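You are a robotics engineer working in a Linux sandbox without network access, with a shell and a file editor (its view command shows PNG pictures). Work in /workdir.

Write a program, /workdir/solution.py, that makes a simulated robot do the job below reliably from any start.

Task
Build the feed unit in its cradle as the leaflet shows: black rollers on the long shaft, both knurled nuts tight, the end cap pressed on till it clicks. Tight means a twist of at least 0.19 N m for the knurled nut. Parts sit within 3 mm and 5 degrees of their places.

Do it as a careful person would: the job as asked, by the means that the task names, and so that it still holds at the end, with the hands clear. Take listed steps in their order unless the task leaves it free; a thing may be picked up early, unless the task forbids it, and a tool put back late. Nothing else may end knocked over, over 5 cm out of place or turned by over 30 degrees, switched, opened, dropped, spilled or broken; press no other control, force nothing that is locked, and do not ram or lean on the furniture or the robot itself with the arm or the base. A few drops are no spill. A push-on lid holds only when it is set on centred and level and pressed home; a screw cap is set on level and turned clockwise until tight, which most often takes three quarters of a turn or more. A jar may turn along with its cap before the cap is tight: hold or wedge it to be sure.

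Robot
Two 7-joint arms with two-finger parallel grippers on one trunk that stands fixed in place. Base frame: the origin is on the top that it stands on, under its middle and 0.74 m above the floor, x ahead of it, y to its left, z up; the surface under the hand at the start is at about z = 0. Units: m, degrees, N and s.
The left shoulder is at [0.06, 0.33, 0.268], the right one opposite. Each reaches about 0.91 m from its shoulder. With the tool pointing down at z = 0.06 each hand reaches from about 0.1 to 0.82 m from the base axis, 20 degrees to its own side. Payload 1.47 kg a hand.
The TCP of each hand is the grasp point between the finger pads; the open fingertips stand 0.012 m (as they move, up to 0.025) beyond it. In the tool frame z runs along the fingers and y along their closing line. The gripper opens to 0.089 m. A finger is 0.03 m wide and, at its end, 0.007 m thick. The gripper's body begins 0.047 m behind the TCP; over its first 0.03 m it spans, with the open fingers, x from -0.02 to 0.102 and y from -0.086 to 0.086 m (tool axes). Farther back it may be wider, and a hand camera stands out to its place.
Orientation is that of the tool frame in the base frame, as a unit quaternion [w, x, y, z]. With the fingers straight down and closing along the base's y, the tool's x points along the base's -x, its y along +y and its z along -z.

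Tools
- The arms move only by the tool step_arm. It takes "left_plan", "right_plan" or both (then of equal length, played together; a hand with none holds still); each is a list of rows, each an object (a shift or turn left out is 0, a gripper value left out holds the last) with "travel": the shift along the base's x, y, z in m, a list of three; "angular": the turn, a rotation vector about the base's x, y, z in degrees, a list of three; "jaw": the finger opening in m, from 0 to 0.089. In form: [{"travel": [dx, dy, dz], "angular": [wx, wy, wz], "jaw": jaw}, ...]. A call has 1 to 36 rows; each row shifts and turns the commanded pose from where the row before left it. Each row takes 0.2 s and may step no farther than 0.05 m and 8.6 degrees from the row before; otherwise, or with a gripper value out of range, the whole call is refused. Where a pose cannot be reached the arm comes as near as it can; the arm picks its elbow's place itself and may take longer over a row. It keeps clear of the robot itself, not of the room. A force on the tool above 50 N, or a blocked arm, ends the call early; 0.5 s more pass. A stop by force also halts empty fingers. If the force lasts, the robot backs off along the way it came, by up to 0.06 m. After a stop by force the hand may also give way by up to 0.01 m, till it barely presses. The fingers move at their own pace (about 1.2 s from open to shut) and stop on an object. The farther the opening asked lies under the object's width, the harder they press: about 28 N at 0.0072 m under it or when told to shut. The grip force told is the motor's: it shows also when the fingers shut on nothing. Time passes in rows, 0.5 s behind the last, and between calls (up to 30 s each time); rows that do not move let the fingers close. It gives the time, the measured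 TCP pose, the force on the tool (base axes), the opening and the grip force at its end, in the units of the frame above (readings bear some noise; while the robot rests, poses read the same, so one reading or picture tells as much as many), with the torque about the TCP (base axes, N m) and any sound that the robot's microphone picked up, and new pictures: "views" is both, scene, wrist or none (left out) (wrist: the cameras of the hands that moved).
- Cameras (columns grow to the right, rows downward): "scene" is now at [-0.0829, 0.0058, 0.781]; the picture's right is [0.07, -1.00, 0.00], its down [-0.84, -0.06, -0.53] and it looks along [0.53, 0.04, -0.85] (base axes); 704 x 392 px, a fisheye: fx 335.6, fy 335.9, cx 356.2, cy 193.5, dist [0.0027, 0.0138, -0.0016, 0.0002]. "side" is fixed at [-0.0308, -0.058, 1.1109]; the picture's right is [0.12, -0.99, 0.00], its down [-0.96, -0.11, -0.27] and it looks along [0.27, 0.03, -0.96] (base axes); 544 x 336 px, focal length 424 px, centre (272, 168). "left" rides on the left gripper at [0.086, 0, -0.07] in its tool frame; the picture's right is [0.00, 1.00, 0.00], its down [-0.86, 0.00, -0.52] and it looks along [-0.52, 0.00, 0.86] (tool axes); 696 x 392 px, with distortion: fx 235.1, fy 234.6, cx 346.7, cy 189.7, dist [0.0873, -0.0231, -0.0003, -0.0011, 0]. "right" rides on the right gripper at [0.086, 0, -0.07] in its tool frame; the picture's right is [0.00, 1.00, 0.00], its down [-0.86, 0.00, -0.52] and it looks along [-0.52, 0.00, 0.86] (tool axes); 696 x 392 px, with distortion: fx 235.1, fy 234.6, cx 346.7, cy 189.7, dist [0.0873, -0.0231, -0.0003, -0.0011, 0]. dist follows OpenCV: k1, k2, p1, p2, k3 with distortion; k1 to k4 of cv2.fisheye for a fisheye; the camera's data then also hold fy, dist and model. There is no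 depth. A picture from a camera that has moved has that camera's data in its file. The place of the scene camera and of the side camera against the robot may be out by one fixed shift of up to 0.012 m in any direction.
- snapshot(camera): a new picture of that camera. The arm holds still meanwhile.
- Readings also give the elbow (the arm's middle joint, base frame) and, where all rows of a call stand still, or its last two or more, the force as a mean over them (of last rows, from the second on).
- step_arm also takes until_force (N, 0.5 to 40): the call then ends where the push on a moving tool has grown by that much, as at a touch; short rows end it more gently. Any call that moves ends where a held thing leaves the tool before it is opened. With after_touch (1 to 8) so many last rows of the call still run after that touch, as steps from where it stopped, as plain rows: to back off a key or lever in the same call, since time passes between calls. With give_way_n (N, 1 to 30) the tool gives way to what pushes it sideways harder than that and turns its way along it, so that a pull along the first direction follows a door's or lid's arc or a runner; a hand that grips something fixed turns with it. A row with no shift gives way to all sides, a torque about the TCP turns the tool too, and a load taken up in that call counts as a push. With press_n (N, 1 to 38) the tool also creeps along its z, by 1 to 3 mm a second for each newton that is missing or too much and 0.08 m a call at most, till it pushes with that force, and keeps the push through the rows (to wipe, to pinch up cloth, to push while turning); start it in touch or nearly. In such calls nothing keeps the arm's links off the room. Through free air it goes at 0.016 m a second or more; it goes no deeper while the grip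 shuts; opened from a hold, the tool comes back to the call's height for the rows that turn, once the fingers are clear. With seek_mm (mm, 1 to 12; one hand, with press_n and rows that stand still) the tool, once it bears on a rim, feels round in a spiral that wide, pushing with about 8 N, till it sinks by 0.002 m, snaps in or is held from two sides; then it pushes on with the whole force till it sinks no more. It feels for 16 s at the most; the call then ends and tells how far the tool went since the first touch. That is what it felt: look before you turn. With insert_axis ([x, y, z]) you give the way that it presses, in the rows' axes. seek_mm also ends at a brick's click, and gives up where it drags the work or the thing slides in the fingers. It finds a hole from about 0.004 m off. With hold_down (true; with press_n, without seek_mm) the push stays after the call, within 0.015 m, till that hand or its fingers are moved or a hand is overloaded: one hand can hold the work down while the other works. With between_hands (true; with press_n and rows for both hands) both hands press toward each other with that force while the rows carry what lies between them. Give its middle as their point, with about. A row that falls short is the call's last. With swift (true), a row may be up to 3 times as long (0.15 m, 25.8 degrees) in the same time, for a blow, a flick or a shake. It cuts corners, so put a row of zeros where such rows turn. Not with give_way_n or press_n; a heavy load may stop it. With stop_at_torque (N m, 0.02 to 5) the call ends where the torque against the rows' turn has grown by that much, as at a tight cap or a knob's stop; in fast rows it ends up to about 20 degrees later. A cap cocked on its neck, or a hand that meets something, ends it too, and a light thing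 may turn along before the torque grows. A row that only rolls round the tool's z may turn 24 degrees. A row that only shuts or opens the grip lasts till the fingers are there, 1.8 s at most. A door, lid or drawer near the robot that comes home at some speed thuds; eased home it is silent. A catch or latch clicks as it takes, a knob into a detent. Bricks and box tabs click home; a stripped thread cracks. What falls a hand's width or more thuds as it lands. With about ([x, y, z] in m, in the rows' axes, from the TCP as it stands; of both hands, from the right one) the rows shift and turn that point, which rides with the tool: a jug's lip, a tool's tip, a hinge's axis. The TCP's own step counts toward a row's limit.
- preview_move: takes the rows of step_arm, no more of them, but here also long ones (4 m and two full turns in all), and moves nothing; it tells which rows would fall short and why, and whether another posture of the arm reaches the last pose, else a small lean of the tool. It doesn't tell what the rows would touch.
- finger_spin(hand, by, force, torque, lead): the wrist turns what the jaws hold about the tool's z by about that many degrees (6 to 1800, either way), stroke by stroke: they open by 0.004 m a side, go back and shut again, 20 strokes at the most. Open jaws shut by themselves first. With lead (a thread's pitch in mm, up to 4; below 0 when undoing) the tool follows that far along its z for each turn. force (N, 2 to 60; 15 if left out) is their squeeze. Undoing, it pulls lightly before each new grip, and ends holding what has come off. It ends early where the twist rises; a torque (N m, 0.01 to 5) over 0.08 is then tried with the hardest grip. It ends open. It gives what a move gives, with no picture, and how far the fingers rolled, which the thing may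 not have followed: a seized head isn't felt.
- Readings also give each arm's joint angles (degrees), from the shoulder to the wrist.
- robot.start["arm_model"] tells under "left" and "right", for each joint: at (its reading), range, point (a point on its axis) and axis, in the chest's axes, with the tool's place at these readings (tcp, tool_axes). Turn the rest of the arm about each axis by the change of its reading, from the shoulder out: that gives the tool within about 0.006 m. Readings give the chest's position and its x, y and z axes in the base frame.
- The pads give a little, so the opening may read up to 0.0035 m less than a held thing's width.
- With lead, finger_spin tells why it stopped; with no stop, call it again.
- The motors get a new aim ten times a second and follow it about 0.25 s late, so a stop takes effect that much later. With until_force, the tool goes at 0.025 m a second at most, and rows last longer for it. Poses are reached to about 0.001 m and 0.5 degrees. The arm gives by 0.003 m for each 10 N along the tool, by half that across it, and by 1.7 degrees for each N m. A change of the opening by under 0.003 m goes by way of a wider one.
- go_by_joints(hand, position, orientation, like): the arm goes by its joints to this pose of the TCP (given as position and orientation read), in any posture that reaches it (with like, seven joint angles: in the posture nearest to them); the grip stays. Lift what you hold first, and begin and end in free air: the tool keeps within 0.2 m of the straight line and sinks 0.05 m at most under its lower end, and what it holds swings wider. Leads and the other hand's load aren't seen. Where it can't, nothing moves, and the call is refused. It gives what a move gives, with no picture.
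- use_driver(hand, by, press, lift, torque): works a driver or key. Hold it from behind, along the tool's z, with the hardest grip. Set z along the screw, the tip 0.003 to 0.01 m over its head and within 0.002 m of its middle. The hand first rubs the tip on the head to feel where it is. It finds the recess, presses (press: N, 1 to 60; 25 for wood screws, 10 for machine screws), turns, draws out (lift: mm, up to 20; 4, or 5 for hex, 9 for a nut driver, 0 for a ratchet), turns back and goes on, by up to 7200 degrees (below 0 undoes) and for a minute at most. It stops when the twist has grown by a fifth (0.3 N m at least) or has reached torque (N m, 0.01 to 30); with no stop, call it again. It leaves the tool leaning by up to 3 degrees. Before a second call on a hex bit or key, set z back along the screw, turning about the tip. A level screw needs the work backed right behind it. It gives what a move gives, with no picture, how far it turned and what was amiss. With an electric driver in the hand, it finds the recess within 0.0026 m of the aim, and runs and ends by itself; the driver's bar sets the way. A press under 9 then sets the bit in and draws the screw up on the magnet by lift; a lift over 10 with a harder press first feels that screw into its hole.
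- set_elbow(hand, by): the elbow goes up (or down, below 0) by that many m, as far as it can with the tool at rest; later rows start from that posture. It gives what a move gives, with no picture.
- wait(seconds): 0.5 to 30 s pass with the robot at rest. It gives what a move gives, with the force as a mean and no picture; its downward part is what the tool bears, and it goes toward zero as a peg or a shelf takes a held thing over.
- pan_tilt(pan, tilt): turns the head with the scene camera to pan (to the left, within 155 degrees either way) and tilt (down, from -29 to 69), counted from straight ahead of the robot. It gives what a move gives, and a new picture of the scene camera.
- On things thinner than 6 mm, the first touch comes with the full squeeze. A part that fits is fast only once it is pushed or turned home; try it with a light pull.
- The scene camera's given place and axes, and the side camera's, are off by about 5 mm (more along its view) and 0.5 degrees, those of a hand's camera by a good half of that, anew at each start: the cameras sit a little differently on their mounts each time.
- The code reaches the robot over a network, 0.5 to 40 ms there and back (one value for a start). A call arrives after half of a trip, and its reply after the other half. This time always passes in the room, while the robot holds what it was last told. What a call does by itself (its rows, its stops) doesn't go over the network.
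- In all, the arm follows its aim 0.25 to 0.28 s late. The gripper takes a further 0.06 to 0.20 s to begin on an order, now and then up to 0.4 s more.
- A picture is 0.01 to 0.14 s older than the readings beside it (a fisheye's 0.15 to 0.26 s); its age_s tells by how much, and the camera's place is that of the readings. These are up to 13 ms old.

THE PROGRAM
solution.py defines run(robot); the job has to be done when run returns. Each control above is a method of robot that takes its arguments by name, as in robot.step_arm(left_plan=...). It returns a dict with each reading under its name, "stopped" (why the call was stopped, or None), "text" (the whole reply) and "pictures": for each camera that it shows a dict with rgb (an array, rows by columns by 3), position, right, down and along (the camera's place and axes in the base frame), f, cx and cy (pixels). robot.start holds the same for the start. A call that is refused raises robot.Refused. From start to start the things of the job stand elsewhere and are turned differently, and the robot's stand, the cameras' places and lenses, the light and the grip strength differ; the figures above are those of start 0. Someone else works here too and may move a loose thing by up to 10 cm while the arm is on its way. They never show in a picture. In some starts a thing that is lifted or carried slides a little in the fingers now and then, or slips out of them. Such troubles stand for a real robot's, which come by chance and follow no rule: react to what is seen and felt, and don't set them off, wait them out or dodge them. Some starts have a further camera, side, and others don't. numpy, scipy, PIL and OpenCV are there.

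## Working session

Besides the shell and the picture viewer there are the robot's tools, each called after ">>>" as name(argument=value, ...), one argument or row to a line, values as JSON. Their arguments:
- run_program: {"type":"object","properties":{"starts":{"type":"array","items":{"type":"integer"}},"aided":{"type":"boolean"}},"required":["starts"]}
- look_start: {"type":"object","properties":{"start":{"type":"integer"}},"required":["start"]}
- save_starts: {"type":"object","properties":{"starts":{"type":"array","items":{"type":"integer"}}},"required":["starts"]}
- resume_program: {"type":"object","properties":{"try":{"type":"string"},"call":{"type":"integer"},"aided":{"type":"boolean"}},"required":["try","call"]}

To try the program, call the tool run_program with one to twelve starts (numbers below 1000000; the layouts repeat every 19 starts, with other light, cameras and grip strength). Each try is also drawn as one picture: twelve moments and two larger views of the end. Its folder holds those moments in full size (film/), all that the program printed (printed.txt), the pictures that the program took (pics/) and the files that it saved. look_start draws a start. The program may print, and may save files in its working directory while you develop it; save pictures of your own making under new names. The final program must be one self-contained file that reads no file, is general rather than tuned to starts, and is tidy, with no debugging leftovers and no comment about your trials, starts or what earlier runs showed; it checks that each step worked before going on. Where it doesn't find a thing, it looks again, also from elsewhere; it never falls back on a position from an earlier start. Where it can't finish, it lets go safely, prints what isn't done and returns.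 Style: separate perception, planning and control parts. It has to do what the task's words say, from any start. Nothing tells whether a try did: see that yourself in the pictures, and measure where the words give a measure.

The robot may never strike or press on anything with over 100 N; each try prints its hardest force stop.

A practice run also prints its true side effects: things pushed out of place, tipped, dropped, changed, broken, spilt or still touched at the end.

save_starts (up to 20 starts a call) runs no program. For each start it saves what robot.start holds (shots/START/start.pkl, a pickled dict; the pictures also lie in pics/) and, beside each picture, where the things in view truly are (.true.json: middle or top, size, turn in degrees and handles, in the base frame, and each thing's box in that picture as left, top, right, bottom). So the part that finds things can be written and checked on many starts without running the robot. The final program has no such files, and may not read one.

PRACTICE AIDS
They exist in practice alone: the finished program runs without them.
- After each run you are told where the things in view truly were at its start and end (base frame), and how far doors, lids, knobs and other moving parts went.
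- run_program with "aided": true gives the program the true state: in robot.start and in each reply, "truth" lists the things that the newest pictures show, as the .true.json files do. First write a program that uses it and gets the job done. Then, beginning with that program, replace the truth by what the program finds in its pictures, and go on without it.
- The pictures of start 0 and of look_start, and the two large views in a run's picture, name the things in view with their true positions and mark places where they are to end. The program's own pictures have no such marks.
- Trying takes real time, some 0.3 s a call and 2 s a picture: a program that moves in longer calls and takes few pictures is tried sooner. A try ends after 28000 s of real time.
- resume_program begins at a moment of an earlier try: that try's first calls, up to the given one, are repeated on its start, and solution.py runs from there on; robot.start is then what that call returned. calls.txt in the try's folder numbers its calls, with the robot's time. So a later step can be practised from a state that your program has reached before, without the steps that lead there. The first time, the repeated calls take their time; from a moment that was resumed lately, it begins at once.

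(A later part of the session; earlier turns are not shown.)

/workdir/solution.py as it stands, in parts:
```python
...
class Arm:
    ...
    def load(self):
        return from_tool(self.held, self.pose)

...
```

>>> run_program(
  starts=[100,101,102,103,104,105,106,107,108,109,110,111],
)

```text
start 100: the program ran to its end; ended at 1447 s after 726 calls; force stops 0; side effects: none; picture: runs/029_start100/film.png
truly, at the start (base frame, m): lower frame middle [0.464, -0.231, 0.054], turned -79.0 degrees; top plate middle [0.475, -0.435, 0.005], turned -84.0 degrees; flanged bush middle [0.414, -0.432, 0.009], turned -39.0 degrees; flanged bush middle [0.185, -0.367, 0.009], turned 49.0 degrees; flanged bush middle [0.357, -0.12, 0.009], turned -135.0 degrees; flanged bush middle [0.397, -0.324, 0.009], turned -42.0 degrees; long drive shaft middle [0.392, -0.026, 0.068], turned -90.0 degrees; short idler shaft middle [0.392, -0.074, 0.056], turned -90.0 degrees; spacer sleeve middle [0.343, -0.19, 0.006], turned 2.0 degrees; rubber roller middle [0.421, -0.607, 0.01], turned -29.0 degrees; spacer sleeve middle [0.245, -0.668, 0.006], turned 145.0 degrees; rubber roller middle [0.147, -0.467, 0.01], turned 110.0 degrees; spacer sleeve middle [0.225, -0.354, 0.006], turned 5.0 degrees; nylon roller middle [0.384, -0.553, 0.01], turned 9.0 degrees; spacer sleeve middle [0.197, -0.435, 0.006], turned -134.0 degrees; nylon roller middle [0.283, -0.473, 0.01], turned 138.0 degrees
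truly, at the end (base frame, m): lower frame middle [0.322, -0.325, 0.062], turned -90.0 degrees; top plate middle [0.322, -0.325, 0.1], turned -90.0 degrees; flanged bush middle [0.322, -0.31, 0.019], turned -16.0 degrees; flanged bush middle [0.322, -0.34, 0.019], turned 59.0 degrees; flanged bush middle [0.322, -0.309, 0.104], turned -135.0 degrees; flanged bush middle [0.322, -0.34, 0.104], turned 17.0 degrees; long drive shaft middle [0.322, -0.309, 0.073], turned -132.0 degrees; short idler shaft middle [0.322, -0.34, 0.061], turned -130.0 degrees; spacer sleeve middle [0.322, -0.34, 0.066], turned -24.0 degrees; rubber roller middle [0.322, -0.31, 0.05], turned 6.0 degrees; spacer sleeve middle [0.322, -0.34, 0.034], turned -145.0 degrees; rubber roller middle [0.322, -0.309, 0.082], turned 170.0 degrees; spacer sleeve middle [0.322, -0.31, 0.034], turned 14.0 degrees; nylon roller middle [0.322, -0.34, 0.082], turned 39.0 degrees; spacer sleeve middle [0.322, -0.309, 0.066], turned -77.0 degrees; nylon roller middle [0.322, -0.34, 0.05], turned 170.0 degrees
At the lower frame: the spacer sleeve is no longer where it was
Fitted: lower frame
Fitted: flanged bush
Fitted: flanged bush
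Fitted: long shaft
Fitted: short shaft
Fitted: spacer sleeve
Fitted: spacer sleeve
Fitted: black roller
Fitted: white roller
Fitted: spacer sleeve
Fitted: spacer sleeve
Fitted: black roller
Fitted: white roller
Fitted: top plate
Fitted: flanged bush
Fitted: flanged bush
Fitted: knurled nut
Fitted: knurled nut
Fitted: belt pulley
Fitted: end cap
The feed unit is built.

start 101: the program ran to its end; ended at 1386 s after 738 calls; force stops 0; side effects: none; picture: runs/029_start101/film.png
truly, at the start (base frame, m): lower frame middle [0.119, -0.098, 0.054], turned 161.0 degrees; top plate middle [0.425, -0.313, 0.005], turned -116.0 degrees; flanged bush middle [0.341, 0.053, 0.009], turned 14.0 degrees; flanged bush middle [0.331, 0.134, 0.009], turned 118.0 degrees; flanged bush middle [0.234, -0.145, 0.009], turned -8.0 degrees; flanged bush middle [0.148, 0.111, 0.009], turned 92.0 degrees; long drive shaft middle [0.392, 0.174, 0.068], turned -90.0 degrees; short idler shaft middle [0.392, 0.126, 0.056], turned -90.0 degrees; spacer sleeve middle [0.407, -0.195, 0.006], turned -59.0 degrees; rubber roller middle [0.449, -0.068, 0.01], turned 12.0 degrees; spacer sleeve middle [0.511, -0.413, 0.006], turned -84.0 degrees; rubber roller middle [0.417, -0.143, 0.01], turned -122.0 degrees; spacer sleeve middle [0.137, -0.214, 0.006], turned -91.0 degrees; nylon roller middle [0.436, -0.012, 0.01], turned 43.0 degrees; spacer sleeve middle [0.361, -0.418, 0.006], turned -56.0 degrees; nylon roller middle [0.212, -0.327, 0.01], turned 61.0 degrees
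truly, at the end (base frame, m): lower frame middle [0.322, -0.125, 0.062], turned 90.0 degrees; top plate middle [0.322, -0.124, 0.1], turned -91.0 degrees; flanged bush middle [0.322, -0.14, 0.104], turned -67.0 degrees; flanged bush middle [0.322, -0.109, 0.104], turned 104.0 degrees; flanged bush middle [0.322, -0.14, 0.019], turned -17.0 degrees; flanged bush middle [0.322, -0.11, 0.019], turned 50.0 degrees; long drive shaft middle [0.322, -0.109, 0.073], turned -111.0 degrees; short idler shaft middle [0.322, -0.14, 0.061], turned -110.0 degrees; spacer sleeve middle [0.322, -0.109, 0.066], turned -43.0 degrees; rubber roller middle [0.322, -0.109, 0.082], turned 10.0 degrees; spacer sleeve middle [0.322, -0.109, 0.034], turned -43.0 degrees; rubber roller middle [0.322, -0.109, 0.05], turned -111.0 degrees; spacer sleeve middle [0.322, -0.14, 0.066], turned -112.0 degrees; nylon roller middle [0.322, -0.14, 0.082], turned 32.0 degrees; spacer sleeve middle [0.322, -0.14, 0.034], turned -4.0 degrees; nylon roller middle [0.322, -0.14, 0.05], turned 109.0 degrees
At the lower frame: the white roller is no longer where it was
Fitted: lower frame
Fitted: flanged bush
Fitted: flanged bush
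Fitted: long shaft
Fitted: short shaft
Fitted: spacer sleeve
Fitted: spacer sleeve
Fitted: black roller
Fitted: white roller
Fitted: spacer sleeve
Fitted: spacer sleeve
Fitted: black roller
Fitted: white roller
Fitted: top plate
Fitted: flanged bush
Fitted: flanged bush
Fitted: knurled nut
Fitted: knurled nut
Fitted: belt pulley
Fitted: end cap
The feed unit is built.

start 102: the program ran to its end; ended at 1246 s after 606 calls; force stops 0; side effects: none; picture: runs/029_start102/film.png
truly, at the start (base frame, m): lower frame middle [0.459, -0.071, 0.054], turned -112.0 degrees; top plate middle [0.221, -0.33, 0.005], turned -50.0 degrees; flanged bush middle [0.2, -0.053, 0.009], turned 6.0 degrees; flanged bush middle [0.399, -0.211, 0.009], turned 62.0 degrees; flanged bush middle [0.49, 0.146, 0.009], turned -28.0 degrees; flanged bush middle [0.494, 0.056, 0.009], turned 148.0 degrees; long drive shaft middle [0.392, 0.174, 0.068], turned -90.0 degrees; short idler shaft middle [0.392, 0.126, 0.056], turned -90.0 degrees; spacer sleeve middle [0.371, -0.004, 0.006], turned -107.0 degrees; rubber roller middle [0.27, -0.453, 0.01], turned -136.0 degrees; spacer sleeve middle [0.446, -0.258, 0.006], turned 165.0 degrees; rubber roller middle [0.365, -0.284, 0.01], turned 95.0 degrees; nylon roller middle [0.207, -0.176, 0.01], turned -63.0 degrees; spacer sleeve middle [0.329, -0.426, 0.006], turned -8.0 degrees; nylon roller middle [0.493, -0.293, 0.01], turned 132.0 degrees; belt pulley middle [0.458, -0.444, 0.007], turned -126.0 degrees
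truly, at the end (base frame, m): lower frame middle [0.322, -0.125, 0.062], turned -90.0 degrees; top plate middle [0.322, -0.125, 0.1], turned -90.0 degrees; flanged bush middle [0.322, -0.141, 0.019], turned -23.0 degrees; flanged bush middle [0.322, -0.141, 0.104], turned 122.0 degrees; flanged bush middle [0.322, -0.11, 0.019], turned -41.0 degrees; flanged bush middle [0.322, -0.109, 0.104], turned 140.0 degrees; long drive shaft middle [0.322, -0.11, 0.073], turned -110.0 degrees; short idler shaft middle [0.322, -0.141, 0.061], turned -111.0 degrees; spacer sleeve middle [0.322, -0.141, 0.066], turned -105.0 degrees; rubber roller middle [0.322, -0.11, 0.05], turned -69.0 degrees; spacer sleeve middle [0.322, -0.11, 0.034], turned -174.0 degrees; rubber roller middle [0.322, -0.11, 0.082], turned 124.0 degrees; nylon roller middle [0.322, -0.141, 0.05], turned -103.0 degrees; spacer sleeve middle [0.322, -0.11, 0.066], turned 52.0 degrees; nylon roller middle [0.322, -0.141, 0.082], turned 163.0 degrees; belt pulley middle [0.322, -0.109, 0.12], turned -71.0 degrees
Fitted: lower frame
Fitted: flanged bush
Fitted: flanged bush
Fitted: long shaft
Fitted: short shaft
Fitted: spacer sleeve
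Fitted: spacer sleeve
Fitted: black roller
Fitted: white roller
Fitted: spacer sleeve
Fitted: spacer sleeve
Fitted: black roller
Fitted: white roller
Fitted: top plate
Fitted: flanged bush
Fitted: flanged bush
Fitted: knurled nut
Fitted: knurled nut
Fitted: belt pulley
Fitted: end cap
The feed unit is built.

start 103: the program ran to its end; ended at 1561 s after 784 calls; force stops 0; side effects: none; picture: runs/029_start103/film.png
truly, at the start (base frame, m): lower frame middle [0.475, 0.106, 0.054], turned -78.0 degrees; top plate middle [0.463, -0.075, 0.005], turned -90.0 degrees; flanged bush middle [0.203, 0.001, 0.009], turned 143.0 degrees; flanged bush middle [0.238, 0.303, 0.009], turned -169.0 degrees; flanged bush middle [0.222, 0.064, 0.009], turned -111.0 degrees; flanged bush middle [0.35, 0.207, 0.009], turned 127.0 degrees; long drive shaft middle [0.392, 0.274, 0.068], turned -90.0 degrees; short idler shaft middle [0.392, 0.226, 0.056], turned -90.0 degrees; spacer sleeve middle [0.404, -0.003, 0.006], turned 87.0 degrees; rubber roller middle [0.459, -0.2, 0.01], turned 124.0 degrees; spacer sleeve middle [0.231, -0.254, 0.006], turned 127.0 degrees; rubber roller middle [0.459, -0.317, 0.01], turned 178.0 degrees; nylon roller middle [0.157, -0.289, 0.01], turned -9.0 degrees; spacer sleeve middle [0.444, -0.265, 0.006], turned -89.0 degrees; nylon roller middle [0.356, -0.161, 0.01], turned 176.0 degrees; belt pulley middle [0.207, -0.08, 0.007], turned -68.0 degrees
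truly, at the end (base frame, m): lower frame middle [0.322, -0.025, 0.062], turned -90.0 degrees; top plate middle [0.322, -0.024, 0.1], turned -91.0 degrees; flanged bush middle [0.322, -0.04, 0.019], turned 120.0 degrees; flanged bush middle [0.322, -0.009, 0.104], turned 122.0 degrees; flanged bush middle [0.322, -0.009, 0.019], turned -126.0 degrees; flanged bush middle [0.322, -0.04, 0.104], turned 44.0 degrees; long drive shaft middle [0.322, -0.009, 0.073], turned -129.0 degrees; short idler shaft middle [0.322, -0.04, 0.061], turned -130.0 degrees; rubber roller middle [0.322, -0.009, 0.05], turned 121.0 degrees; rubber roller middle [0.322, -0.009, 0.082], turned -134.0 degrees; spacer sleeve middle [0.322, -0.04, 0.066], turned 25.0 degrees; nylon roller middle [0.322, -0.04, 0.05], turned -1.0 degrees; nylon roller middle [0.322, -0.04, 0.082], turned -175.0 degrees; belt pulley middle [0.322, -0.009, 0.12], turned -51.0 degrees; knurled nut middle [0.322, 0.035, 0.112], turned 48.0 degrees; knurled nut middle [0.322, -0.085, 0.112], turned 82.0 degrees
Fitted: lower frame
Fitted: flanged bush
Fitted: flanged bush
Fitted: long shaft
Fitted: short shaft
Fitted: spacer sleeve
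Fitted: spacer sleeve
Fitted: black roller
Fitted: white roller
Fitted: spacer sleeve
Fitted: spacer sleeve
Fitted: black roller
Fitted: white roller
At the top plate: the top plate slipped out of the fingers
Fitted: top plate
Fitted: flanged bush
Fitted: flanged bush
Fitted: knurled nut
Fitted: knurled nut
Fitted: belt pulley
Fitted: end cap
The feed unit is built.

start 104: the program ran to its end; ended at 1353 s after 723 calls; force stops 0; side effects: none; picture: runs/029_start104/film.png
truly, at the start (base frame, m): lower frame middle [0.443, -0.09, 0.054], turned -112.0 degrees; top plate middle [0.437, -0.286, 0.005], turned 6.0 degrees; flanged bush middle [0.192, 0.012, 0.009], turned 9.0 degrees; flanged bush middle [0.22, 0.149, 0.009], turned -107.0 degrees; flanged bush middle [0.194, -0.1, 0.009], turned 52.0 degrees; flanged bush middle [0.502, 0.113, 0.009], turned -99.0 degrees; long drive shaft middle [0.392, 0.074, 0.068], turned -90.0 degrees; short idler shaft middle [0.392, 0.026, 0.056], turned -90.0 degrees; spacer sleeve middle [0.368, -0.365, 0.006], turned 151.0 degrees; rubber roller middle [0.185, -0.243, 0.01], turned -25.0 degrees; spacer sleeve middle [0.377, -0.526, 0.006], turned -136.0 degrees; rubber roller middle [0.441, -0.387, 0.01], turned 153.0 degrees; spacer sleeve middle [0.303, -0.403, 0.006], turned -117.0 degrees; nylon roller middle [0.4, -0.213, 0.01], turned -50.0 degrees; spacer sleeve middle [0.191, -0.394, 0.006], turned 138.0 degrees; nylon roller middle [0.258, -0.426, 0.01], turned 78.0 degrees
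truly, at the end (base frame, m): lower frame middle [0.322, -0.225, 0.062], turned -90.0 degrees; top plate middle [0.322, -0.225, 0.1], turned 90.0 degrees; flanged bush middle [0.322, -0.24, 0.019], turned -45.0 degrees; flanged bush middle [0.322, -0.241, 0.104], turned -117.0 degrees; flanged bush middle [0.322, -0.209, 0.104], turned 14.0 degrees; flanged bush middle [0.322, -0.209, 0.019], turned -118.0 degrees; long drive shaft middle [0.322, -0.209, 0.073], turned -120.0 degrees; short idler shaft middle [0.322, -0.24, 0.061], turned -120.0 degrees; rubber roller middle [0.322, -0.209, 0.082], turned -45.0 degrees; spacer sleeve middle [0.322, -0.24, 0.034], turned -79.0 degrees; rubber roller middle [0.322, -0.209, 0.05], turned -175.0 degrees; spacer sleeve middle [0.322, -0.209, 0.066], turned -77.0 degrees; nylon roller middle [0.322, -0.24, 0.082], turned -121.0 degrees; spacer sleeve middle [0.322, -0.24, 0.066], turned -175.0 degrees; nylon roller middle [0.322, -0.24, 0.05], turned 125.0 degrees; belt pulley middle [0.322, -0.209, 0.12], turned -160.0 degrees
Fitted: lower frame
Fitted: flanged bush
Fitted: flanged bush
Fitted: long shaft
Fitted: short shaft
Fitted: spacer sleeve
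Fitted: spacer sleeve
Fitted: black roller
Fitted: white roller
Fitted: spacer sleeve
Fitted: spacer sleeve
Fitted: black roller
Fitted: white roller
Fitted: top plate
Fitted: flanged bush
At the flanged bush: the right hand did not get to [0.22  0.149 0.15 ] (out of reach)
Fitted: flanged bush
Fitted: knurled nut
Fitted: knurled nut
Fitted: belt pulley
Fitted: end cap
The feed unit is built.

start 105: the program ran to its end; ended at 2040 s after 1187 calls; force stops 0; side effects: none; picture: runs/029_start105/film.png
truly, at the start (base frame, m): lower frame middle [0.439, 0.146, 0.054], turned -22.0 degrees; top plate middle [0.477, -0.132, 0.005], turned -100.0 degrees; flanged bush middle [0.192, 0.214, 0.009], turned -113.0 degrees; flanged bush middle [0.329, 0.324, 0.009], turned -173.0 degrees; flanged bush middle [0.089, 0.072, 0.009], turned -28.0 degrees; flanged bush middle [0.383, 0.019, 0.009], turned -132.0 degrees; long drive shaft middle [0.392, 0.274, 0.068], turned -90.0 degrees; short idler shaft middle [0.392, 0.226, 0.056], turned -90.0 degrees; spacer sleeve middle [0.244, -0.057, 0.006], turned 106.0 degrees; rubber roller middle [0.404, -0.08, 0.01], turned 154.0 degrees; spacer sleeve middle [0.117, 0.025, 0.006], turned -91.0 degrees; rubber roller middle [0.251, -0.154, 0.01], turned -52.0 degrees; spacer sleeve middle [0.491, -0.318, 0.006], turned -34.0 degrees; nylon roller middle [0.365, -0.24, 0.01], turned 5.0 degrees; spacer sleeve middle [0.452, -0.289, 0.006], turned 58.0 degrees; nylon roller middle [0.357, -0.349, 0.01], turned 159.0 degrees
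truly, at the end (base frame, m): lower frame middle [0.322, -0.025, 0.062], turned -90.0 degrees; top plate middle [0.322, -0.024, 0.1], turned -90.0 degrees; flanged bush middle [0.322, -0.009, 0.019], turned -123.0 degrees; flanged bush middle [0.322, -0.041, 0.019], turned 105.0 degrees; flanged bush middle [0.323, -0.008, 0.104], turned 15.0 degrees; flanged bush middle [0.322, -0.04, 0.104], turned -75.0 degrees; long drive shaft middle [0.322, -0.009, 0.073], turned -54.0 degrees; short idler shaft middle [0.322, -0.04, 0.061], turned -127.0 degrees; spacer sleeve middle [0.322, -0.04, 0.066], turned 167.0 degrees; rubber roller middle [0.322, -0.009, 0.082], turned -177.0 degrees; spacer sleeve middle [0.322, -0.009, 0.066], turned -56.0 degrees; rubber roller middle [0.322, -0.009, 0.05], turned -52.0 degrees; spacer sleeve middle [0.322, -0.01, 0.034], turned 6.0 degrees; nylon roller middle [0.322, -0.04, 0.05], turned -9.0 degrees; spacer sleeve middle [0.322, -0.04, 0.034], turned 96.0 degrees; nylon roller middle [0.322, -0.04, 0.082], turned -151.0 degrees
At the lower frame: the lower frame slipped out of the fingers
Fitted: lower frame
Fitted: flanged bush
Fitted: flanged bush
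At the long shaft: it has slid in the fingers
At the long shaft: it has not stayed in its place
Fitted: long shaft
Fitted: short shaft
At the spacer sleeve: the spacer sleeve is no longer where it was
Fitted: spacer sleeve
Fitted: spacer sleeve
Fitted: black roller
At the white roller: the white roller slipped out of the fingers
Fitted: white roller
Fitted: spacer sleeve
Fitted: spacer sleeve
Fitted: black roller
Fitted: white roller
Fitted: top plate
Fitted: flanged bush
Fitted: flanged bush
Fitted: knurled nut
Fitted: knurled nut
Fitted: belt pulley
Fitted: end cap
The feed unit is built.

start 106: the program ran to its end; ended at 1308 s after 681 calls; force stops 0; side effects: none; picture: runs/029_start106/film.png
truly, at the start (base frame, m): lower frame middle [0.456, 0.225, 0.054], turned -101.0 degrees; top plate middle [0.455, -0.048, 0.005], turned 96.0 degrees; flanged bush middle [0.21, 0.201, 0.009], turned -5.0 degrees; flanged bush middle [0.397, 0.115, 0.009], turned -32.0 degrees; flanged bush middle [0.183, -0.005, 0.009], turned -165.0 degrees; flanged bush middle [0.303, 0.27, 0.009], turned -92.0 degrees; long drive shaft middle [0.392, 0.274, 0.068], turned -90.0 degrees; short idler shaft middle [0.392, 0.226, 0.056], turned -90.0 degrees; spacer sleeve middle [0.226, 0.046, 0.006], turned -131.0 degrees; rubber roller middle [0.294, -0.275, 0.01], turned 179.0 degrees; spacer sleeve middle [0.346, 0.123, 0.006], turned 57.0 degrees; rubber roller middle [0.193, -0.133, 0.01], turned -5.0 degrees; spacer sleeve middle [0.243, -0.201, 0.006], turned -125.0 degrees; nylon roller middle [0.355, -0.162, 0.01], turned -55.0 degrees; spacer sleeve middle [0.268, 0.011, 0.006], turned 149.0 degrees; nylon roller middle [0.248, -0.087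, 0.01], turned 12.0 degrees
truly, at the end (base frame, m): lower frame middle [0.322, -0.025, 0.062], turned -90.0 degrees; top plate middle [0.322, -0.025, 0.1], turned 90.0 degrees; flanged bush middle [0.322, -0.01, 0.019], turned 45.0 degrees; flanged bush middle [0.322, -0.009, 0.104], turned -49.0 degrees; flanged bush middle [0.322, -0.041, 0.104], turned -155.0 degrees; flanged bush middle [0.322, -0.041, 0.019], turned -133.0 degrees; long drive shaft middle [0.322, -0.01, 0.073], turned -130.0 degrees; short idler shaft middle [0.322, -0.041, 0.061], turned -131.0 degrees; spacer sleeve middle [0.322, -0.01, 0.034], turned -130.0 degrees; rubber roller middle [0.321, -0.01, 0.05], turned -163.0 degrees; spacer sleeve middle [0.321, -0.041, 0.066], turned 3.0 degrees; rubber roller middle [0.322, -0.01, 0.082], turned 14.0 degrees; spacer sleeve middle [0.322, -0.01, 0.066], turned -95.0 degrees; nylon roller middle [0.321, -0.041, 0.05], turned -55.0 degrees; spacer sleeve middle [0.322, -0.04, 0.034], turned 148.0 degrees; nylon roller middle [0.321, -0.041, 0.082], turned 92.0 degrees
Fitted: lower frame
Fitted: flanged bush
Fitted: flanged bush
Fitted: long shaft
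Fitted: short shaft
Fitted: spacer sleeve
Fitted: spacer sleeve
Fitted: black roller
Fitted: white roller
Fitted: spacer sleeve
Fitted: spacer sleeve
Fitted: black roller
Fitted: white roller
Fitted: top plate
Fitted: flanged bush
Fitted: flanged bush
Fitted: knurled nut
Fitted: knurled nut
Fitted: belt pulley
Fitted: end cap
The feed unit is built.

start 107: the program ran to its end; ended at 2481 s after 1267 calls; force stops 0; side effects: none; picture: runs/029_start107/film.png
truly, at the start (base frame, m): lower frame middle [0.425, 0.155, 0.054], turned -76.0 degrees; top plate middle [0.421, -0.072, 0.005], turned 95.0 degrees; flanged bush middle [0.158, 0.084, 0.009], turned 120.0 degrees; flanged bush middle [0.187, -0.044, 0.009], turned -179.0 degrees; flanged bush middle [0.299, 0.264, 0.009], turned -104.0 degrees; flanged bush middle [0.141, -0.04, 0.009], turned -6.0 degrees; long drive shaft middle [0.342, 0.224, 0.068], turned -90.0 degrees; short idler shaft middle [0.342, 0.176, 0.056], turned -90.0 degrees; spacer sleeve middle [0.372, -0.196, 0.006], turned 129.0 degrees; rubber roller middle [0.335, -0.255, 0.01], turned -39.0 degrees; rubber roller middle [0.335, -0.013, 0.01], turned 137.0 degrees; nylon roller middle [0.335, 0.047, 0.01], turned 61.0 degrees; spacer sleeve middle [0.45, -0.215, 0.006], turned -70.0 degrees; nylon roller middle [0.191, -0.199, 0.01], turned -28.0 degrees; belt pulley middle [0.264, -0.246, 0.007], turned 70.0 degrees; knurled nut middle [0.268, 0.174, 0.007], turned -82.0 degrees
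truly, at the end (base frame, m): lower frame middle [0.272, -0.075, 0.062], turned -90.0 degrees; top plate middle [0.272, -0.075, 0.1], turned 89.0 degrees; flanged bush middle [0.272, -0.09, 0.104], turned -161.0 degrees; flanged bush middle [0.272, -0.091, 0.019], turned 165.0 degrees; flanged bush middle [0.273, -0.059, 0.104], turned -175.0 degrees; flanged bush middle [0.272, -0.06, 0.019], turned -41.0 degrees; long drive shaft middle [0.272, -0.059, 0.073], turned -106.0 degrees; short idler shaft middle [0.272, -0.09, 0.061], turned -119.0 degrees; rubber roller middle [0.272, -0.059, 0.05], turned -30.0 degrees; rubber roller middle [0.272, -0.059, 0.082], turned 76.0 degrees; nylon roller middle [0.272, -0.09, 0.05], turned 53.0 degrees; nylon roller middle [0.272, -0.09, 0.082], turned -34.0 degrees; belt pulley middle [0.273, -0.059, 0.12], turned 46.0 degrees; knurled nut middle [0.272, -0.015, 0.112], turned -112.0 degrees; knurled nut middle [0.272, -0.135, 0.112], turned 69.0 degrees; end cap middle [0.273, -0.059, 0.135], turned -47.0 degrees
At the lower frame: the white roller slipped out of the fingers
Fitted: lower frame
Fitted: flanged bush
Fitted: flanged bush
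At the long shaft: the long shaft slipped out of the fingers
At the long shaft: the long shaft slipped out of the fingers
At the long shaft: the spacer sleeve slipped out of the fingers
Fitted: long shaft
Fitted: short shaft
Fitted: spacer sleeve
Fitted: spacer sleeve
Fitted: black roller
Fitted: white roller
Fitted: spacer sleeve
Fitted: spacer sleeve
Fitted: black roller
Fitted: white roller
At the top plate: it has slid in the fingers
Fitted: top plate
At the flanged bush: the flanged bush is no longer where it was
Fitted: flanged bush
Fitted: flanged bush
Fitted: knurled nut
Fitted: knurled nut
At the belt pulley: the belt pulley slipped out of the fingers
Fitted: belt pulley
Fitted: end cap
The feed unit is built.

start 108: the program ran to its end; ended at 1330 s after 691 calls; force stops 0; side effects: none; picture: runs/029_start108/film.png
truly, at the start (base frame, m): lower frame middle [0.462, 0.078, 0.054], turned -78.0 degrees; top plate middle [0.46, -0.114, 0.005], turned 71.0 degrees; flanged bush middle [0.43, 0.318, 0.009], turned 4.0 degrees; flanged bush middle [0.075, 0.158, 0.009], turned 8.0 degrees; flanged bush middle [0.23, -0.135, 0.009], turned 157.0 degrees; flanged bush middle [0.371, 0.065, 0.009], turned 157.0 degrees; long drive shaft middle [0.392, 0.274, 0.068], turned -90.0 degrees; short idler shaft middle [0.392, 0.226, 0.056], turned -90.0 degrees; rubber roller middle [0.422, -0.305, 0.01], turned -136.0 degrees; rubber roller middle [0.236, -0.261, 0.01], turned 147.0 degrees; nylon roller middle [0.236, -0.033, 0.01], turned -64.0 degrees; nylon roller middle [0.413, -0.241, 0.01], turned 57.0 degrees; belt pulley middle [0.114, -0.016, 0.007], turned -143.0 degrees; knurled nut middle [0.355, 0.118, 0.007], turned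 85.0 degrees; knurled nut middle [0.149, 0.219, 0.007], turned -43.0 degrees; end cap middle [0.299, -0.178, 0.007], turned -153.0 degrees
truly, at the end (base frame, m): lower frame middle [0.322, -0.025, 0.062], turned -90.0 degrees; top plate middle [0.322, -0.025, 0.1], turned 90.0 degrees; flanged bush middle [0.322, -0.009, 0.104], turned -82.0 degrees; flanged bush middle [0.322, -0.04, 0.019], turned -21.0 degrees; flanged bush middle [0.322, -0.009, 0.019], turned 176.0 degrees; flanged bush middle [0.322, -0.04, 0.104], turned 76.0 degrees; long drive shaft middle [0.322, -0.009, 0.073], turned -130.0 degrees; short idler shaft middle [0.322, -0.04, 0.061], turned -119.0 degrees; rubber roller middle [0.322, -0.009, 0.082], turned -86.0 degrees; rubber roller middle [0.322, -0.009, 0.05], turned 154.0 degrees; spacer sleeve middle [0.323, -0.04, 0.066], turned -157.0 degrees; nylon roller middle [0.322, -0.04, 0.05], turned -55.0 degrees; nylon roller middle [0.323, -0.04, 0.082], turned 97.0 degrees; belt pulley middle [0.322, -0.009, 0.12], turned -104.0 degrees; knurled nut middle [0.322, -0.085, 0.112], turned 45.0 degrees; knurled nut middle [0.322, 0.035, 0.112], turned -64.0 degrees
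Fitted: lower frame
Fitted: flanged bush
Fitted: flanged bush
Fitted: long shaft
Fitted: short shaft
Fitted: spacer sleeve
Fitted: spacer sleeve
Fitted: black roller
Fitted: white roller
Fitted: spacer sleeve
Fitted: spacer sleeve
Fitted: black roller
Fitted: white roller
Fitted: top plate
Fitted: flanged bush
Fitted: flanged bush
Fitted: knurled nut
Fitted: knurled nut
Fitted: belt pulley
Fitted: end cap
The feed unit is built.

start 109: the program ran to its end; ended at 1602 s after 883 calls; force stops 0; side effects: none; picture: runs/029_start109/film.png
truly, at the start (base frame, m): lower frame middle [0.475, 0.194, 0.054], turned 101.0 degrees; top plate middle [0.374, -0.153, 0.005], turned 31.0 degrees; flanged bush middle [0.109, 0.172, 0.009], turned 153.0 degrees; flanged bush middle [0.342, 0.103, 0.009], turned -83.0 degrees; flanged bush middle [0.218, -0.026, 0.009], turned -80.0 degrees; flanged bush middle [0.538, 0.254, 0.009], turned -85.0 degrees; long drive shaft middle [0.392, 0.274, 0.068], turned -90.0 degrees; short idler shaft middle [0.392, 0.226, 0.056], turned -90.0 degrees; spacer sleeve middle [0.497, -0.249, 0.006], turned 139.0 degrees; rubber roller middle [0.167, -0.214, 0.01], turned -176.0 degrees; spacer sleeve middle [0.477, -0.189, 0.006], turned -128.0 degrees; rubber roller middle [0.165, 0.006, 0.01], turned -129.0 degrees; spacer sleeve middle [0.256, -0.241, 0.006], turned 22.0 degrees; nylon roller middle [0.385, -0.249, 0.01], turned 94.0 degrees; spacer sleeve middle [0.575, -0.317, 0.006], turned 26.0 degrees; nylon roller middle [0.462, 0.05, 0.01], turned -23.0 degrees
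truly, at the end (base frame, m): lower frame middle [0.322, -0.025, 0.062], turned 90.0 degrees; top plate middle [0.322, -0.025, 0.1], turned 90.0 degrees; flanged bush middle [0.322, -0.01, 0.019], turned 175.0 degrees; flanged bush middle [0.321, -0.009, 0.104], turned -72.0 degrees; flanged bush middle [0.322, -0.041, 0.019], turned -71.0 degrees; flanged bush middle [0.322, -0.041, 0.104], turned -154.0 degrees; long drive shaft middle [0.322, -0.01, 0.073], turned -130.0 degrees; short idler shaft middle [0.322, -0.041, 0.061], turned -120.0 degrees; spacer sleeve middle [0.322, -0.009, 0.066], turned 161.0 degrees; rubber roller middle [0.322, -0.009, 0.05], turned -166.0 degrees; spacer sleeve middle [0.322, -0.01, 0.034], turned -125.0 degrees; rubber roller middle [0.322, -0.009, 0.082], turned -148.0 degrees; spacer sleeve middle [0.322, -0.041, 0.034], turned 49.0 degrees; nylon roller middle [0.322, -0.041, 0.082], turned 125.0 degrees; spacer sleeve middle [0.322, -0.041, 0.066], turned 35.0 degrees; nylon roller middle [0.322, -0.041, 0.05], turned -13.0 degrees
Fitted: lower frame
Fitted: flanged bush
Fitted: flanged bush
Fitted: long shaft
Fitted: short shaft
Fitted: spacer sleeve
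Fitted: spacer sleeve
Fitted: black roller
Fitted: white roller
Fitted: spacer sleeve
Fitted: spacer sleeve
Fitted: black roller
Fitted: white roller
Fitted: top plate
Fitted: flanged bush
Fitted: flanged bush
At the knurled nut: the knurled nut slipped out of the fingers
Fitted: knurled nut
Fitted: knurled nut
Fitted: belt pulley
Fitted: end cap
The feed unit is built.

start 110: the program ran to its end; ended at 1274 s after 910 calls; force stops 0; side effects: none; picture: runs/029_start110/film.png
truly, at the start (base frame, m): lower frame middle [0.412, 0.154, 0.054], turned -108.0 degrees; top plate middle [0.402, -0.324, 0.005], turned -91.0 degrees; flanged bush middle [0.199, 0.019, 0.009], turned 18.0 degrees; flanged bush middle [0.122, 0.014, 0.009], turned 68.0 degrees; flanged bush middle [0.298, 0.288, 0.009], turned 126.0 degrees; flanged bush middle [0.378, 0.024, 0.009], turned 167.0 degrees; long drive shaft middle [0.342, 0.224, 0.068], turned -90.0 degrees; short idler shaft middle [0.342, 0.176, 0.056], turned -90.0 degrees; spacer sleeve middle [0.036, -0.217, 0.006], turned -45.0 degrees; rubber roller middle [0.327, -0.209, 0.01], turned 169.0 degrees; spacer sleeve middle [0.212, -0.256, 0.006], turned -121.0 degrees; rubber roller middle [0.174, -0.134, 0.01], turned 151.0 degrees; spacer sleeve middle [0.084, -0.128, 0.006], turned 160.0 degrees; nylon roller middle [0.217, -0.302, 0.01], turned 19.0 degrees; spacer sleeve middle [0.162, -0.034, 0.006], turned 131.0 degrees; nylon roller middle [0.271, -0.367, 0.01], turned -129.0 degrees
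truly, at the end (base frame, m): lower frame middle [0.412, 0.154, 0.054], turned -108.0 degrees; top plate middle [0.402, -0.324, 0.005], turned -91.0 degrees; flanged bush middle [0.199, 0.019, 0.009], turned 18.0 degrees; flanged bush middle [0.122, 0.014, 0.009], turned 68.0 degrees; flanged bush middle [0.298, 0.288, 0.009], turned 126.0 degrees; flanged bush middle [0.378, 0.024, 0.009], turned 167.0 degrees; long drive shaft middle [0.342, 0.224, 0.068], turned -90.0 degrees; short idler shaft middle [0.342, 0.176, 0.056], turned -90.0 degrees; spacer sleeve middle [0.193, -0.074, 0.006], turned -95.0 degrees; rubber roller middle [0.327, -0.209, 0.01], turned 169.0 degrees; spacer sleeve middle [0.332, -0.274, 0.006], turned -133.0 degrees; rubber roller middle [0.369, -0.195, 0.01], turned 121.0 degrees; spacer sleeve middle [0.373, -0.155, 0.006], turned 101.0 degrees; nylon roller middle [0.353, -0.113, 0.01], turned -10.0 degrees; spacer sleeve middle [0.162, -0.034, 0.006], turned 131.0 degrees; nylon roller middle [0.332, -0.357, 0.01], turned -120.0 degrees
Stopped: the lower frame could not be fitted. Not done: lower frame, flanged bush, flanged bush, long shaft, short shaft, spacer sleeve, spacer sleeve, black roller, white roller, spacer sleeve, spacer sleeve, black roller, white roller, top plate, flanged bush, flanged bush, knurled nut, knurled nut, belt pulley, end cap.

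start 111: the program ran to its end; ended at 1589 s after 708 calls; force stops 0; side effects: none; picture: runs/029_start111/film.png
truly, at the start (base frame, m): lower frame middle [0.395, -0.029, 0.054], turned -98.0 degrees; top plate middle [0.47, -0.095, 0.005], turned -95.0 degrees; flanged bush middle [0.293, 0.249, 0.009], turned 30.0 degrees; flanged bush middle [0.215, 0.081, 0.009], turned 69.0 degrees; flanged bush middle [0.238, -0.016, 0.009], turned -153.0 degrees; flanged bush middle [0.513, 0.239, 0.009], turned -48.0 degrees; long drive shaft middle [0.392, 0.274, 0.068], turned -90.0 degrees; short idler shaft middle [0.392, 0.226, 0.056], turned -90.0 degrees; spacer sleeve middle [0.197, 0.029, 0.006], turned -107.0 degrees; rubber roller middle [0.453, -0.211, 0.01], turned 56.0 degrees; spacer sleeve middle [0.387, -0.37, 0.006], turned 103.0 degrees; rubber roller middle [0.374, -0.316, 0.01], turned 173.0 degrees; spacer sleeve middle [0.332, -0.29, 0.006], turned -87.0 degrees; nylon roller middle [0.186, -0.057, 0.01], turned 53.0 degrees; spacer sleeve middle [0.19, -0.165, 0.006], turned 172.0 degrees; nylon roller middle [0.355, -0.178, 0.01], turned -136.0 degrees
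truly, at the end (base frame, m): lower frame middle [0.322, -0.025, 0.062], turned -90.0 degrees; top plate middle [0.322, -0.025, 0.1], turned -91.0 degrees; flanged bush middle [0.322, -0.04, 0.019], turned 13.0 degrees; flanged bush middle [0.323, -0.01, 0.104], turned 44.0 degrees; flanged bush middle [0.322, -0.009, 0.019], turned -163.0 degrees; flanged bush middle [0.322, -0.04, 0.104], turned -120.0 degrees; long drive shaft middle [0.322, -0.009, 0.073], turned -131.0 degrees; short idler shaft middle [0.322, -0.04, 0.061], turned -130.0 degrees; spacer sleeve middle [0.322, -0.04, 0.034], turned -93.0 degrees; rubber roller middle [0.322, -0.009, 0.082], turned 85.0 degrees; spacer sleeve middle [0.322, -0.009, 0.066], turned 163.0 degrees; rubber roller middle [0.322, -0.009, 0.05], turned -128.0 degrees; spacer sleeve middle [0.322, -0.04, 0.066], turned 2.0 degrees; nylon roller middle [0.322, -0.04, 0.082], turned 32.0 degrees; spacer sleeve middle [0.322, -0.009, 0.034], turned -158.0 degrees; nylon roller middle [0.322, -0.04, 0.05], turned -118.0 degrees
Fitted: lower frame
Fitted: flanged bush
Fitted: flanged bush
Fitted: long shaft
Fitted: short shaft
Fitted: spacer sleeve
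Fitted: spacer sleeve
Fitted: black roller
Fitted: white roller
Fitted: spacer sleeve
Fitted: spacer sleeve
Fitted: black roller
Fitted: white roller
Fitted: top plate
Fitted: flanged bush
Fitted: flanged bush
Fitted: knurled nut
Fitted: knurled nut
Fitted: belt pulley
Fitted: end cap
The feed unit is built.
```

```bash
cd /workdir; cp solution.py dev/sol_029.py; cp -r dev/src dev/src_029; ls runs/029_start110; ls runs/029_start110/pics | wc -l; sed -n '300,303p' runs/029_start110/calls.txt | cut -c1-250; cat dev/t_sim.py; python3 - <<'E'
import json,glob,numpy as np
fs=sorted(glob.glob('runs/029_start110/pics/*.json'),key=lambda f:int(f.split('/')[-1].split('_')[0]))
for f in fs[22:50]:
    if 'true' in f: continue
    j=json.load(open(f)); A=np.array([j['right'],j['down'],j['along']]).T; C=np.array([[0, 1, 0], [-0.86, 0, -0.52], [-0.52, 0, 0.86]]).T
    R=A@np.linalg.inv(C); print(f.split('/')[-1][:5],np.round((np.array(j['position'])-R@[0.086,0,-0.07])*1000),end=' ')
E
```

```text
calls.txt
film
film.png
pics
printed.txt
solution.py
154
300 447.2 s step_arm
301 447.9 s step_arm
302 448.7 s step_arm
303 449.4 s step_arm
from t_plan import *
def builder(T):
    cr=[t for t in T if t.kind is CRADLE][0]
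    b=Builder.__new__(Builder); b.arms=mkarms(); b.handy={}; b.bench=Bench(cr); kinds={st.kind for st in STEPS}
    b.bench.fixtures=[t for t in T if t.kind not in kinds]; b.bench.loose=[t for t in T if t.kind in kinds]
    for st in STEPS:
        seat=b.bench.in_place(st); m=[t for t in b.bench.loose if t.kind is st.kind and np.linalg.norm(t.place-seat.place)<1e-4]
        if not m: break
        b.bench.loose.remove(m[0]); b.bench.built.append(seat)
    return b
def play(b,upto=20,verbose=False):
    out=[]
    for st in STEPS[len(b.bench.built):upto]:
        for k in range(12):
            try: p=b.next_plan(st)
            except Trouble as e: out.append(f'NOPLAN {st.kind.name} {e}'); break
            for a in b.arms: a.parked=a is not p.arm
            b.bench.loose.remove(p.thing); held=in_tool(p.thing,p.start); n=from_tool(held,p.goal); s=just_above(p.start); sh=p.arm.shoulder
            g=raised(p.goal,p.goal.place[2]+(st.entry+.03-release_height(st))*p.fits); O=Obstacles(b.bench.things); t0=time.time()
            P=carrying_path(s,roll_of(s,sh),g,held,p.width,sh,O); t1=time.time()-t0; D=low_path([s,*swing(s,roll_of(s,sh),g,sh,CARRYING_ROW)],held,p.width,sh,O)
            H=lambda P:round(1000*max(from_tool(held,q).extent()[0] for q in P))
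            h=f' h{H(D)}/{len(D)}>{H(P)}/{len(P)} {t1:.0f}s' if len(P)!=len(D) or p.thing.kind in (FRAME,LONG_SHAFT,SHORT_SHAFT) else ''
            p.arm.roll=roll_of(p.goal,sh)
            if p.fits:
                if p.cost>1.6 or tilt(p.start) or h or verbose: out.append(show(p)+h+';')
                break
            if n.lean<0.65*n.kind.tips_at or n.kind.reversible and 180-n.lean<.65*n.kind.tips_at: n=Thing(n.kind,at_height(n.middle,0),turn_z(n.yaw))
            b.bench.loose.append(at_rest(n)); out.append('['+show(p)+h+']')
        b.bench.built.append(b.bench.in_place(st))
    return ' '.join(out)
if __name__=='__main__':
    for a in sys.argv[1:]:
        t0=time.time()
        if a.isdigit(): o=play(builder(world(int(a))[0]))
        else:
            d,n=a.split(':'); r=[r for r in rec(d) if r['who']=='exam' and r['n']<=int(n)][-1]
            b=builder([thing(t) for t in r['things']]+[at_rest(thing(r['seen']))]); o=play(b,len(b.bench.built)+1,True)
        print(a,'t%.0f'%(time.time()-t0),o,flush=True)
103_l [265. -70. 178.] 114_r [ 276. -367.   61.] 132_r [ 211. -255.   53.] 156_r [  79. -132.   51.] 173_r [  23. -207.   51.] 193_r [ 172. -127.   57.] 206_r [342. -61.  51.] 224_r [ 224. -302.   58.] 240_r [355. -52.  52.] 255_r [353. -55.  50.] 269_r [354. -55.  52.] 289_r [350. -51.  52.] 305_r [349. -54.  72.] 310_r [348. -56.  72.] 316_r [355. -57.  75.] 321_r [346. -54.  51.] 336_r [351. -53.  49.] 355_r [353. -54.  48.] 370_r [351. -51.  49.] 384_r [352. -54.  49.] 399_r [350. -55.  49.] 417_r [350. -55.  51.] 434_r [351. -52.  47.] 447_r [348. -57.  52.] 462_r [350. -52.  49.] 480_r [351. -53.  56.] 501_r [348. -52.  47.] 520_r [352. -54.  50.] 
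```

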